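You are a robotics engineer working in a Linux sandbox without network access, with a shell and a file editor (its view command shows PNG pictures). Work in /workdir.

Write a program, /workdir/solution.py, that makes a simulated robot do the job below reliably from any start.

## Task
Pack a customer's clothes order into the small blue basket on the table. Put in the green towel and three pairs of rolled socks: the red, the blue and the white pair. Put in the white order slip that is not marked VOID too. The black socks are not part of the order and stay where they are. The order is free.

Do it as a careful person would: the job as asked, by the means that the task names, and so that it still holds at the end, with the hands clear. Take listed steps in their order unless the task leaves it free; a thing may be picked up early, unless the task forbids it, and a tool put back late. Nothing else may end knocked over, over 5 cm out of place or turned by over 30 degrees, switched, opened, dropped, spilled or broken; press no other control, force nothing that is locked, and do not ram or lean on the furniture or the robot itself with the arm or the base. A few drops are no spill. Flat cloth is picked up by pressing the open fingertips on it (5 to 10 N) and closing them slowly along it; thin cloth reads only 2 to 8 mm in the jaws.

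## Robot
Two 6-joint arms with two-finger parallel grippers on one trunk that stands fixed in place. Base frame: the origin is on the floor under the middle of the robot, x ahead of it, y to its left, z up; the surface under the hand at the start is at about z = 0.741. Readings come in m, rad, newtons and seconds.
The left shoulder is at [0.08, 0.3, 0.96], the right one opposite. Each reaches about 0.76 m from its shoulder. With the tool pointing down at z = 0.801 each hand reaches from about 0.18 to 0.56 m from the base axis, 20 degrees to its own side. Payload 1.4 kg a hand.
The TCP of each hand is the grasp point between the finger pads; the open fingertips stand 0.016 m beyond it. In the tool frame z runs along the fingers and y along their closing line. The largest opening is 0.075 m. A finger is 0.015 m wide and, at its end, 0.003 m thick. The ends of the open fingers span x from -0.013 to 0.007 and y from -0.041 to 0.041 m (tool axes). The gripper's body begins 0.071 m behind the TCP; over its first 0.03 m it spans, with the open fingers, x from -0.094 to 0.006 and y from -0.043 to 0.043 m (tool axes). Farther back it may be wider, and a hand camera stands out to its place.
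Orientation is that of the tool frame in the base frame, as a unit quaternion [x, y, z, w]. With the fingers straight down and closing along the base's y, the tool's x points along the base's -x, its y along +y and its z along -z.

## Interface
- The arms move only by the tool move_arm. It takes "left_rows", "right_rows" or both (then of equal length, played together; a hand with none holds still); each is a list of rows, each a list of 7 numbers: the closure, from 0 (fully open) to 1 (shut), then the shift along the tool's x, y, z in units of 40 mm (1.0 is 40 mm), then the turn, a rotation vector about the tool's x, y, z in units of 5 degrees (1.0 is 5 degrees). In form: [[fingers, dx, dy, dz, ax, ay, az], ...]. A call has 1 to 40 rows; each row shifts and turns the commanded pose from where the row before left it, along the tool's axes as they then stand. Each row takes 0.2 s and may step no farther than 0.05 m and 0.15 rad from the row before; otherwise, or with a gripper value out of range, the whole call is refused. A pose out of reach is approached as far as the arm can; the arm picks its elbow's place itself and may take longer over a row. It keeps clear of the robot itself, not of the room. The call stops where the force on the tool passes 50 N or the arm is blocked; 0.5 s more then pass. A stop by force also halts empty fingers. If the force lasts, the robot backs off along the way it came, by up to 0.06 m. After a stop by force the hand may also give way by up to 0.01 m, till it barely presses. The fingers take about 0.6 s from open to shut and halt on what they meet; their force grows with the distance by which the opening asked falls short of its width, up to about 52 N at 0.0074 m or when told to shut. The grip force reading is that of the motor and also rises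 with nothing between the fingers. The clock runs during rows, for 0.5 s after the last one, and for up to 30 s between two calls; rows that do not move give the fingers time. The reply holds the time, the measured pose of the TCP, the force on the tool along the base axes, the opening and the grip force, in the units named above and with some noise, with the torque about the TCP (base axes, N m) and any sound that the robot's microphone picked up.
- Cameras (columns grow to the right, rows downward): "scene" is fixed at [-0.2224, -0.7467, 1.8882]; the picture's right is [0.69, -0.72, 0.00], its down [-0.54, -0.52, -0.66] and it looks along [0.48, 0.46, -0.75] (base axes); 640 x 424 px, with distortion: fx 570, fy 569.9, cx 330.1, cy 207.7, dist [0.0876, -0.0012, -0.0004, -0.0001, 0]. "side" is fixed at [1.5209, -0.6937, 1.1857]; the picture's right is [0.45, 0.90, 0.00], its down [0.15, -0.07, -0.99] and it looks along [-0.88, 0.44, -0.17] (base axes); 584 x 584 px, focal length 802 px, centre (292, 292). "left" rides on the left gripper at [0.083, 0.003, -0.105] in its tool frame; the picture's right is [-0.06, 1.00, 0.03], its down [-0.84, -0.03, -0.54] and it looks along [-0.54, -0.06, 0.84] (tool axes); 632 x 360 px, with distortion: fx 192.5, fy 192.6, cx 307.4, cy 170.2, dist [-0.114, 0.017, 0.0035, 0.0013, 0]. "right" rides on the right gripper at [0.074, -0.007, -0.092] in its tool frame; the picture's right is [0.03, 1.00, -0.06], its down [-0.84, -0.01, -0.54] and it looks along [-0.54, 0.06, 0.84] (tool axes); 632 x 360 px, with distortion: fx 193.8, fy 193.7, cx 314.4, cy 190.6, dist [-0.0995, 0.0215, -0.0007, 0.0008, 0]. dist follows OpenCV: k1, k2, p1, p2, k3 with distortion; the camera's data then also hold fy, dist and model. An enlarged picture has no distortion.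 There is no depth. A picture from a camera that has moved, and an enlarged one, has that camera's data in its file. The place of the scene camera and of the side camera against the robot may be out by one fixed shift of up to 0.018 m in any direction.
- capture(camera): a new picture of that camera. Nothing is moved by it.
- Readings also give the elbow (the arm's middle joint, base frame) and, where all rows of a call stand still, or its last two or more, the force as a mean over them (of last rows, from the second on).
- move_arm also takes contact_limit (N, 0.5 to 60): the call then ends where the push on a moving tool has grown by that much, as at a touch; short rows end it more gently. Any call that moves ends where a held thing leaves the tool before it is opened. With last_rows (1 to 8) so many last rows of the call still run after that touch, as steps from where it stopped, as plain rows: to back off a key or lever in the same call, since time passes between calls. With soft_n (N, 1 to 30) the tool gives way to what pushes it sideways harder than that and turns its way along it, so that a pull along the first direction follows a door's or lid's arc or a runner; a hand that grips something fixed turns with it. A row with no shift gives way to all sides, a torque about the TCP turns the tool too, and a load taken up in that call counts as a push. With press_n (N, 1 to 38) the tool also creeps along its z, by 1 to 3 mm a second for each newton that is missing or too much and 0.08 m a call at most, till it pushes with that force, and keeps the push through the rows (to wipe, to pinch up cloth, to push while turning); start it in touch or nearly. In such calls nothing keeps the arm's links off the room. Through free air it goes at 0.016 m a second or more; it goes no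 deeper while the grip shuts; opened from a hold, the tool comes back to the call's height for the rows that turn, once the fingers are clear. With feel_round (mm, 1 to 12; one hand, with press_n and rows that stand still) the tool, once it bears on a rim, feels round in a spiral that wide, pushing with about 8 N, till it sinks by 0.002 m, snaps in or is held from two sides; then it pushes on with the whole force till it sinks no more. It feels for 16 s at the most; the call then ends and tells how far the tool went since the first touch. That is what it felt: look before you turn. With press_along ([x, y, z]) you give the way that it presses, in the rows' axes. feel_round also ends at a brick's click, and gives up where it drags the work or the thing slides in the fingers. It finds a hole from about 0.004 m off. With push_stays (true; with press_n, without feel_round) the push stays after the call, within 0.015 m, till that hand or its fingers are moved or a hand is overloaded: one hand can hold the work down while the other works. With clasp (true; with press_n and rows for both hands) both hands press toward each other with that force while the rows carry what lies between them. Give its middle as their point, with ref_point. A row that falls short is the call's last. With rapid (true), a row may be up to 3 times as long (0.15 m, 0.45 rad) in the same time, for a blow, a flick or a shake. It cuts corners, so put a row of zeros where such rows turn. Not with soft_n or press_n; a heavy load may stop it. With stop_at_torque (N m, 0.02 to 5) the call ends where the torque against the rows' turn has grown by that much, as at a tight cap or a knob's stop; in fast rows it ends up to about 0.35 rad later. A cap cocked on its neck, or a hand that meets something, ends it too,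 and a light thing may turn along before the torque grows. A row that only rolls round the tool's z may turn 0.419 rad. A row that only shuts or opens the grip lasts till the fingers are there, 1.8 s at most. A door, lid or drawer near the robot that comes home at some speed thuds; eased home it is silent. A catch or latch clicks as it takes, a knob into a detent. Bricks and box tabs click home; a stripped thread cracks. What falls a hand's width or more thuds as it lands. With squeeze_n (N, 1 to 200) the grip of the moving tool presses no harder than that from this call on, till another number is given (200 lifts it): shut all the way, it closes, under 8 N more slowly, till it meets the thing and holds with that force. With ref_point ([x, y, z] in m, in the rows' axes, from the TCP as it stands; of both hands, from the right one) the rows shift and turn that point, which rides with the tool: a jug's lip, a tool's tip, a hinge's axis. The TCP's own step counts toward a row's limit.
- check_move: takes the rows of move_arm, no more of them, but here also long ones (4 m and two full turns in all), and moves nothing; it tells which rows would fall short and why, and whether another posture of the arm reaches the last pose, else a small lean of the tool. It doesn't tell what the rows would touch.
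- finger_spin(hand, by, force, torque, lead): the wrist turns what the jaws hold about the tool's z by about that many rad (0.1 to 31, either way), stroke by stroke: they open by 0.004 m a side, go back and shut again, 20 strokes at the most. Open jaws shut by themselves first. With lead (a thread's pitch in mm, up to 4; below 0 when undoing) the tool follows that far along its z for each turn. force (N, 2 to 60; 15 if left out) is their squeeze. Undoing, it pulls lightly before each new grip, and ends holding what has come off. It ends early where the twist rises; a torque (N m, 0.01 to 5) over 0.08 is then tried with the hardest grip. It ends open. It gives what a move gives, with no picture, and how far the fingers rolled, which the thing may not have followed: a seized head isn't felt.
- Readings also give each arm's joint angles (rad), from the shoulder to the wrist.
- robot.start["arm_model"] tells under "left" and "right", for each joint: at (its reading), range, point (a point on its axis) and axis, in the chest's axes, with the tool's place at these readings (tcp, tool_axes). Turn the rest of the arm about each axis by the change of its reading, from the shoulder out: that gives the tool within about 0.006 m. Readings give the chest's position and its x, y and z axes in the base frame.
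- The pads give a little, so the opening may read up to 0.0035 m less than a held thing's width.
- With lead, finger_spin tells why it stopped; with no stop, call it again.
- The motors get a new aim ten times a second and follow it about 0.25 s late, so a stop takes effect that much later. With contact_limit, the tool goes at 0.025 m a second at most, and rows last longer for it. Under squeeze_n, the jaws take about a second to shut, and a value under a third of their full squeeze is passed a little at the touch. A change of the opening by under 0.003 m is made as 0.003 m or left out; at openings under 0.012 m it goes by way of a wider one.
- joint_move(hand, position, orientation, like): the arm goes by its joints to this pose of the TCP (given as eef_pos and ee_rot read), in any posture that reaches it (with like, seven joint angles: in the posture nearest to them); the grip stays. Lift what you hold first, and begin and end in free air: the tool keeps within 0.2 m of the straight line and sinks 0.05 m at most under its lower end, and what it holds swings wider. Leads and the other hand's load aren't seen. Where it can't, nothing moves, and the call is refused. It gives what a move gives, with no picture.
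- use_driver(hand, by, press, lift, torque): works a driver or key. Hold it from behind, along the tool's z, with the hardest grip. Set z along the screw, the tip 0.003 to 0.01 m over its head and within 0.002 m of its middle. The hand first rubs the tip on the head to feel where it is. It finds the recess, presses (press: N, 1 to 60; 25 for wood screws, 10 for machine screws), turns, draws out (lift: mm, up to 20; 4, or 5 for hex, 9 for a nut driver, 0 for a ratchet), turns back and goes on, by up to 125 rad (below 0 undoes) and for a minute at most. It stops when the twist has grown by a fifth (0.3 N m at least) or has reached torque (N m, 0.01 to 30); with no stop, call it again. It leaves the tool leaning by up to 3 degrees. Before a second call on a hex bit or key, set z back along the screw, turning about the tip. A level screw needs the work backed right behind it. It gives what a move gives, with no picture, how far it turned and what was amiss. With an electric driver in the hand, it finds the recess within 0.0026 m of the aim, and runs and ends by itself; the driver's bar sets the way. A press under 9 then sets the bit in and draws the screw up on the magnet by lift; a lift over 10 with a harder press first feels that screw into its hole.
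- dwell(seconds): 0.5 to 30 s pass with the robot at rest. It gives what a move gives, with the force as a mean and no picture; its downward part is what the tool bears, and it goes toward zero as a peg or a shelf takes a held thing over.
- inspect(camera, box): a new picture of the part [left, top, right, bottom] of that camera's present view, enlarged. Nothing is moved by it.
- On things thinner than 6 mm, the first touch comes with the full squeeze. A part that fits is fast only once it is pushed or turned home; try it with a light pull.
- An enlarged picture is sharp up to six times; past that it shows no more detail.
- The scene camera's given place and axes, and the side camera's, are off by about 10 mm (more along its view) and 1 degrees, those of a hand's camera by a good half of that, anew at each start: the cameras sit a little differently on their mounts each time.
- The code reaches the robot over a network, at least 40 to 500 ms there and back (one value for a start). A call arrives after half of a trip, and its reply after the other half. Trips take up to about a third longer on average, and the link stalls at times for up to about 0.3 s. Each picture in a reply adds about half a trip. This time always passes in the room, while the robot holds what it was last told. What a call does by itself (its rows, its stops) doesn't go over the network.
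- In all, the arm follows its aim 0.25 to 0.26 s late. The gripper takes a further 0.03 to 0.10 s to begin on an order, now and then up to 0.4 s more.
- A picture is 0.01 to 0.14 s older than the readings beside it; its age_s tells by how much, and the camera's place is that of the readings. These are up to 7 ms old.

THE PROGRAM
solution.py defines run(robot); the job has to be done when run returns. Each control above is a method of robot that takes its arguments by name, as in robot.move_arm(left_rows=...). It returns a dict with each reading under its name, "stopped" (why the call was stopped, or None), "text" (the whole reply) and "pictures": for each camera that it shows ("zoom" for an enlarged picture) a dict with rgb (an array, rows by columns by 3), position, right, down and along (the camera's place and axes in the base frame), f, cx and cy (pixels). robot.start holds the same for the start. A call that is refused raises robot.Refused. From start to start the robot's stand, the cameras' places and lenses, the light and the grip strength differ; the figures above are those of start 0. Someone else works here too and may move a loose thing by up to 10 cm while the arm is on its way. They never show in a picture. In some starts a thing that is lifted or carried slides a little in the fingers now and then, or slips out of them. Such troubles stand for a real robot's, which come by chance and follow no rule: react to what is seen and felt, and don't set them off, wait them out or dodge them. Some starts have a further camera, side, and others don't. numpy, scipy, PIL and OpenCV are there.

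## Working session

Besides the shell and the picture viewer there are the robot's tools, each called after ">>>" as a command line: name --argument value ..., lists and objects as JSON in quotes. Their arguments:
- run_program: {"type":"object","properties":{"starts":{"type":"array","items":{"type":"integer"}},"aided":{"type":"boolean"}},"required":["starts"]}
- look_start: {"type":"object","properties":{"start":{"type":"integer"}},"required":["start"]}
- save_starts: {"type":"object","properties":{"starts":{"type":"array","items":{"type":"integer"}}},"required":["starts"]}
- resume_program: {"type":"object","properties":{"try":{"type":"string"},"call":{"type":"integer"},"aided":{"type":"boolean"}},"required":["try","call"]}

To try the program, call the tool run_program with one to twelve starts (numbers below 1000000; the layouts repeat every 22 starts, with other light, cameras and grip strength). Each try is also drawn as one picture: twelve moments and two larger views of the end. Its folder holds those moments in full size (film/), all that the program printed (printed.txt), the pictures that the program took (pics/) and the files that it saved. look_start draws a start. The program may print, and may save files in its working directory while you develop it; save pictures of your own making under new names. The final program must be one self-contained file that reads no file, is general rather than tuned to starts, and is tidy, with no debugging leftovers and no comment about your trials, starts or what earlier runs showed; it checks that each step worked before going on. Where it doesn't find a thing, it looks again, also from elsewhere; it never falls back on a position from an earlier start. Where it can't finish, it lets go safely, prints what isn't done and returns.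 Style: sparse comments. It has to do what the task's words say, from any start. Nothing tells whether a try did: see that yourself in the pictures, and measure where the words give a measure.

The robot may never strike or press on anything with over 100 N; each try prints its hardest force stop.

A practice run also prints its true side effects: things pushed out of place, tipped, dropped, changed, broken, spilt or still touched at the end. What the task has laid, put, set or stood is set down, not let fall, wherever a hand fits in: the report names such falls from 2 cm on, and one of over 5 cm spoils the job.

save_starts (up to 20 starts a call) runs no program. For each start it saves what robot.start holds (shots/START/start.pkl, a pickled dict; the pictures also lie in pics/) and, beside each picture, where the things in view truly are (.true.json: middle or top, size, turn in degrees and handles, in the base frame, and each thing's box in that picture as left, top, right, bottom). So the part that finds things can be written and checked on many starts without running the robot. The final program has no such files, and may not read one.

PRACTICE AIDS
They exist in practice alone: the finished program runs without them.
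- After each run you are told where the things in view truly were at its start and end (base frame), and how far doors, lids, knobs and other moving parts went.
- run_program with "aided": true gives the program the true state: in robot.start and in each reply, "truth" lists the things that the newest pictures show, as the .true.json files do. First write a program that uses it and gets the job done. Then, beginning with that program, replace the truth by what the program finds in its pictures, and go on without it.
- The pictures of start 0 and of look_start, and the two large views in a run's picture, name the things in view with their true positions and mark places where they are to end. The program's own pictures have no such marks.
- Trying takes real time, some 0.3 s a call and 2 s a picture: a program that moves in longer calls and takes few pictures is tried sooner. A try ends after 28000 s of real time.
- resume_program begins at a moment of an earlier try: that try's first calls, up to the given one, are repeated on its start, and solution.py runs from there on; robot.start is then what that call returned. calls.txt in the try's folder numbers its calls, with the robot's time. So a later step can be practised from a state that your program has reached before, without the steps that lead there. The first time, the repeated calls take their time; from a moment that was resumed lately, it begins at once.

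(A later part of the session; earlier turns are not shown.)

```bash
cd /workdir && sed -n 861,1130p solution.py
```

```text
            vias[:, :2] += out * away
            vias[:, 2] = np.maximum(vias[:, 2], np.minimum(self.rim + over + sum(load or ()), arm.ceiling(vias)))
            ways += [vias[:1], vias[1:], vias]
        enough = min(MARGIN, *self.clearance(arm, ends, arm.opening, load, besides)) - 0.005

        def merit(path):
            return min(enough, *self.clearance(arm, path, arm.opening, load, besides)) + arm.reaches(path).all()

        return max((arm.path([ends[0], *way, ends[1]]) for way in ways), key=merit)

    def travel(self, arm, goal, load=None, besides=None):
        for _ in range(3):
            if arm.follow(self.route(arm, goal, load, besides)):
                return True
            if arm.stopped:
                break
        return False


ORDER = {"slip": "order slip", "red": "red socks", "blue": "blue socks", "white": "white socks",
         "towel": "green towel"}


class Job(Planner):
    """Finds, takes, sets down and checks one thing after another."""

    def __init__(self, robot):
        super().__init__(robot)
        self.packed, self.white_area = {}, 0.0
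        self.tries = dict.fromkeys(ORDER, 0)
        self.last_place, self.regripped, self.in_hand = {}, set(), None

    @staticmethod
    def rest(arm):
        return np.r_[arm.base + [0.23, 0.12 * arm.sign, 0.07], 0, 0, -0.55 * arm.sign]

    def other(self, arm):
        return self.arms[arm is self.arms[0]]

    def lookouts(self, arm):
        """Poses that look into the basket and at the table on this arm's side."""
        (x, y), radius, s = self.basket.centre, self.basket.size[0], arm.sign
        near = self.basket.centre + 0.13 * unit(arm.base[:2] - self.basket.centre)
        return np.array([[*near, self.rim + 0.1, 0.3, 0, 0],
                         [x - 0.06, y + s * (radius + 0.17), self.rim + 0.04, 0, 0, 1.1 * s],
                         [x - 0.05, y + s * (radius + 0.2), self.rim + 0.07, 0, 0, -1.2 * s]])

    def park(self, arm):
        if not arm.is_at(self.rest(arm), 0.03, 0.3):
            self.travel(arm, self.rest(arm))

    def look_from(self, arm, pose, besides=None):
        self.park(self.other(arm))
        arm.opening = OPEN
        self.travel(arm, pose, besides=besides)
        if arm.width < 0.9 * OPEN:
            arm.grip(OPEN)
        return self.look(arm)

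    def watch_basket(self, busy_arm):
        return self.basket_moved([self.look(self.scene), self.look(self.other(busy_arm))])

    def survey(self):
        views = []
        for arm in self.arms:
            first = View(self.robot.start["pictures"][arm.name], arm)
            arm.move(self.rest(arm))
            picture = self.picture(arm)
            find_lens(arm, [first, View(picture, arm)])
            views.append(View(picture, arm))
        views.append(self.look(self.scene))
        if not self.find_basket(views):
            for arm in self.arms:
                arm.move(self.rest(arm) + [-0.04, 0.08 * arm.sign, 0.08, 0, 0, -0.7 * arm.sign])
            views += [self.look(rig) for rig in (*self.arms, self.scene)]
            if not self.find_basket(views):
                return False
        self.calibrate(views)
        views += [self.look_from(arm, pose) for arm in self.arms[::-1] for pose in self.lookouts(arm)]
        self.calibrate(views)
        return True

    def search(self, name, near):
        """Looks for the thing on the table, from one place after another."""
        views, needed = [], 2 if name in ALIKE else 1
        for arm in sorted(self.arms, key=lambda arm: 0 if near is None else norm(near - arm.base[:2])):
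            inside, outward, inward = self.lookouts(arm)
            for pose in (inward, self.rest(arm), inside, outward, inside + [0, 0, 0, 0, 0, 1.5 * arm.sign]):
                views.append(self.look_from(arm, pose))
                if len(views) == 2:
                    views.append(self.look(self.scene))
                if len(views) > 2 and self.locate(name, views, near, needed):
                    return True
        return bool(self.locate(name, views, None, 2))

    def approach(self, name, just_seen):
        """Hovers over the thing and looks, until the hand is where the newest look wants it."""
        plan = self.plan_grasp(name)
        for _ in range(4):
            if not plan:
                break
            arm, grasp, hover = plan
            view = self.look_from(arm, hover, name)
            self.watch_basket(arm)
            if grasp[2] < self.rim and not self.locate(name, [view], grasp[:2]) and not just_seen:
                break
            plan = self.plan_grasp(name)
            if plan and plan[0].is_at(plan[2], 0.06 if name == "towel" else 0.03, 0.5):
                return plan
        return None

    def pinch(self, arm, grasp, opening, force):
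        """Presses the open fingertips on a flat thing and closes them slowly along it."""
        arm.opening = opening
        for height in (0.03, 0.015, -0.005):
            arm.move(grasp + height * UP, step=0.01)
        # The soft arm gives outward under a push, so the push slants inward.
        slant = unit(np.r_[0.4 * unit(arm.base[:2] - grasp[:2]), -1]) @ arm.frame(arm.joints)[1]
        press = {"press_n": force, "press_along": slant.tolist()} if force else {}
        for _ in range(5):
            arm.grip(min(arm.width, opening), wait=8, squeeze_n=200, **press)
            if arm.grip(0, step=0.0035, **press):
                break
        arm.move(arm.pose + 0.04 * UP, step=0.01)

    def take(self, name, arm, grasp, hover):
        attempt = self.tries[name]
        self.tries[name] += 1
        self.in_hand = name, arm, grasp, hover
        if name not in SOCKS:
            self.rumpled.add(name)
        if not arm.is_at(hover, 0.015, 0.1):
            arm.move(hover)
        if name in SOCKS:
            arm.move((grasp + hover) / 2, step=0.015)
            arm.lower(grasp)
            arm.grip(0, wait=3, squeeze_n=20)
        elif name == "slip":
            tilt = (0, 0, 0.025, -0.025)[attempt % 4]
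            wide = 0.04 if attempt else 0.026
            self.pinch(arm, grasp + [0, 0, 0, 0, tilt, 0], wide, 9 if attempt else 7)
        else:
            self.pinch(arm, grasp, OPEN, 8 if grasp[2] < self.rim else 0)
        arm.move(hover, step=0.015)
        # A roll that reads this thin is held by its edge only.
        by_edge = name in SOCKS and self.holds(arm, name) and arm.width < 0.44 * self.things[name].size[1]
        if by_edge and name not in self.regripped:
            self.regripped.add(name)
            self.put_back()

    def holds(self, arm, name):
        if arm.stopped:
            arm.grip(0, wait=3)
        if arm.width < {"slip": 0.0003, "towel": 0.0015}.get(name, 0.004):
            self.in_hand = None
        return self.in_hand is not None

    def let_go(self, arm, opening, above):
        arm.grip(opening, step=0.012)
        self.in_hand = None
        arm.move(arm.pose + 0.03 * UP, step=0.01)
        arm.move(above)

    def put_back(self):
        """Sets down whatever is still in the hand where it was taken from."""
        if self.in_hand:
            name, arm, grasp, hover = self.in_hand
            self.travel(arm, hover, self.load(name), name)
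            arm.lower(grasp)
            self.let_go(arm, OPEN, hover)

    def load(self, name):
        """Depth under the TCP and radius of a ball round the held thing's lower end."""
        if name == "towel":
            return (0.28, 0.08) if self.tries[name] > 1 else (0.17, 0.08)
        return (0.005, 0.04) if name in SOCKS else (0.005, 0.05)

    def deliver(self, name, arm, grasp):
        """True if the thing was set down in the basket; False if it was lost or the way in is barred."""
        load = self.load(name)
        if name in SOCKS:
            taken = [spot for other, spot in self.packed.items() if other in SOCKS]
            height, opening, room = grasp[2] + FLOOR + 0.005, OPEN, (taken, len(SOCKS) - len(taken))
        elif name == "slip":
            height, opening, room = grasp[2] + FLOOR + 0.05 * bool(self.packed), 0.035, ()
        else:
            height, opening, room = self.table.z + 0.11, 0.05, ()
        for _ in range(5):
            plan = self.plan_place(arm, height, opening, load, *room)
            if not plan or not self.holds(arm, name):
                break
            place, entry = plan
            if not self.travel(arm, entry, load, name) or self.watch_basket(arm):
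                continue
            if arm.lower(place + 0.03 * UP):
                arm.lower(place)
            held = self.holds(arm, name)
            if arm.pose[2] < place[2] + 0.06 or not held:
                self.let_go(arm, opening, entry)
                return held
            arm.move(entry)
        return False

    def check_basket(self, name, arm, set_down):
        """Looks into the basket and notes whether the thing now lies in it."""
        view = self.look_from(arm, self.lookouts(arm)[0])
        self.basket_moved([view])
        before, self.white_area = self.white_area, self.in_basket(view, "white").sum() * CELL ** 2
        if name == "towel":
            new = not self.draped(view)
        else:
            new = ALIKE.get(name) not in self.packed or set_down or self.white_area > before + 0.0015
        for thing in [*self.packed, name] if new else [*self.packed]:
            plan = self.in_basket(view, thing)
            if plan.any():
                self.packed[thing] = peak(depth_in(plan)) - self.basket.centre

    def try_packing(self, name):
        """One try at finding the thing and putting it in. False if it isn't to be found."""
        lost = name not in self.things
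        if lost and not self.search(name, self.last_place.get(name)):
            return False
        plan = self.approach(name, just_seen=lost)
        self.last_place[name] = self.things[name].centre
        if not plan:
            del self.things[name]
            return True
        arm, grasp, hover = plan
        self.take(name, arm, grasp, hover)
        if self.holds(arm, name):
            del self.things[name]
            set_down = self.deliver(name, arm, grasp)
            self.put_back()
            self.last_place[name] = (grasp[:2] + arm.pose[:2]) / 2
            self.check_basket(name, arm, set_down)
        return True

    def pack(self, name):
        for _ in range(5):
            try:
                self.put_back()
                if name in self.packed or not self.try_packing(name):
                    return
            except (self.robot.Refused, ValueError, cv2.error) as error:
                print(f"Packing the {ORDER[name]} broke off: {error}")

    def pack_order(self):
        # The slip goes to the bottom and the towel on top; what was hemmed in gets a second turn.
        for name in 2 * ["slip", *SOCKS] + 2 * ["towel"]:
            self.pack(name)
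        self.put_back()
        for arm in self.arms:
            self.park(arm)


def run(robot):
    job = Job(robot)
    try:
        if job.survey():
            job.pack_order()
        else:
            print("The blue basket was not found.")
    except robot.Refused as error:
        print(f"The robot refused a move: {error}")
    left = [label for name, label in ORDER.items() if name not in job.packed]
    print("Not packed: " + ", ".join(left) if left else "The order is packed.")
```

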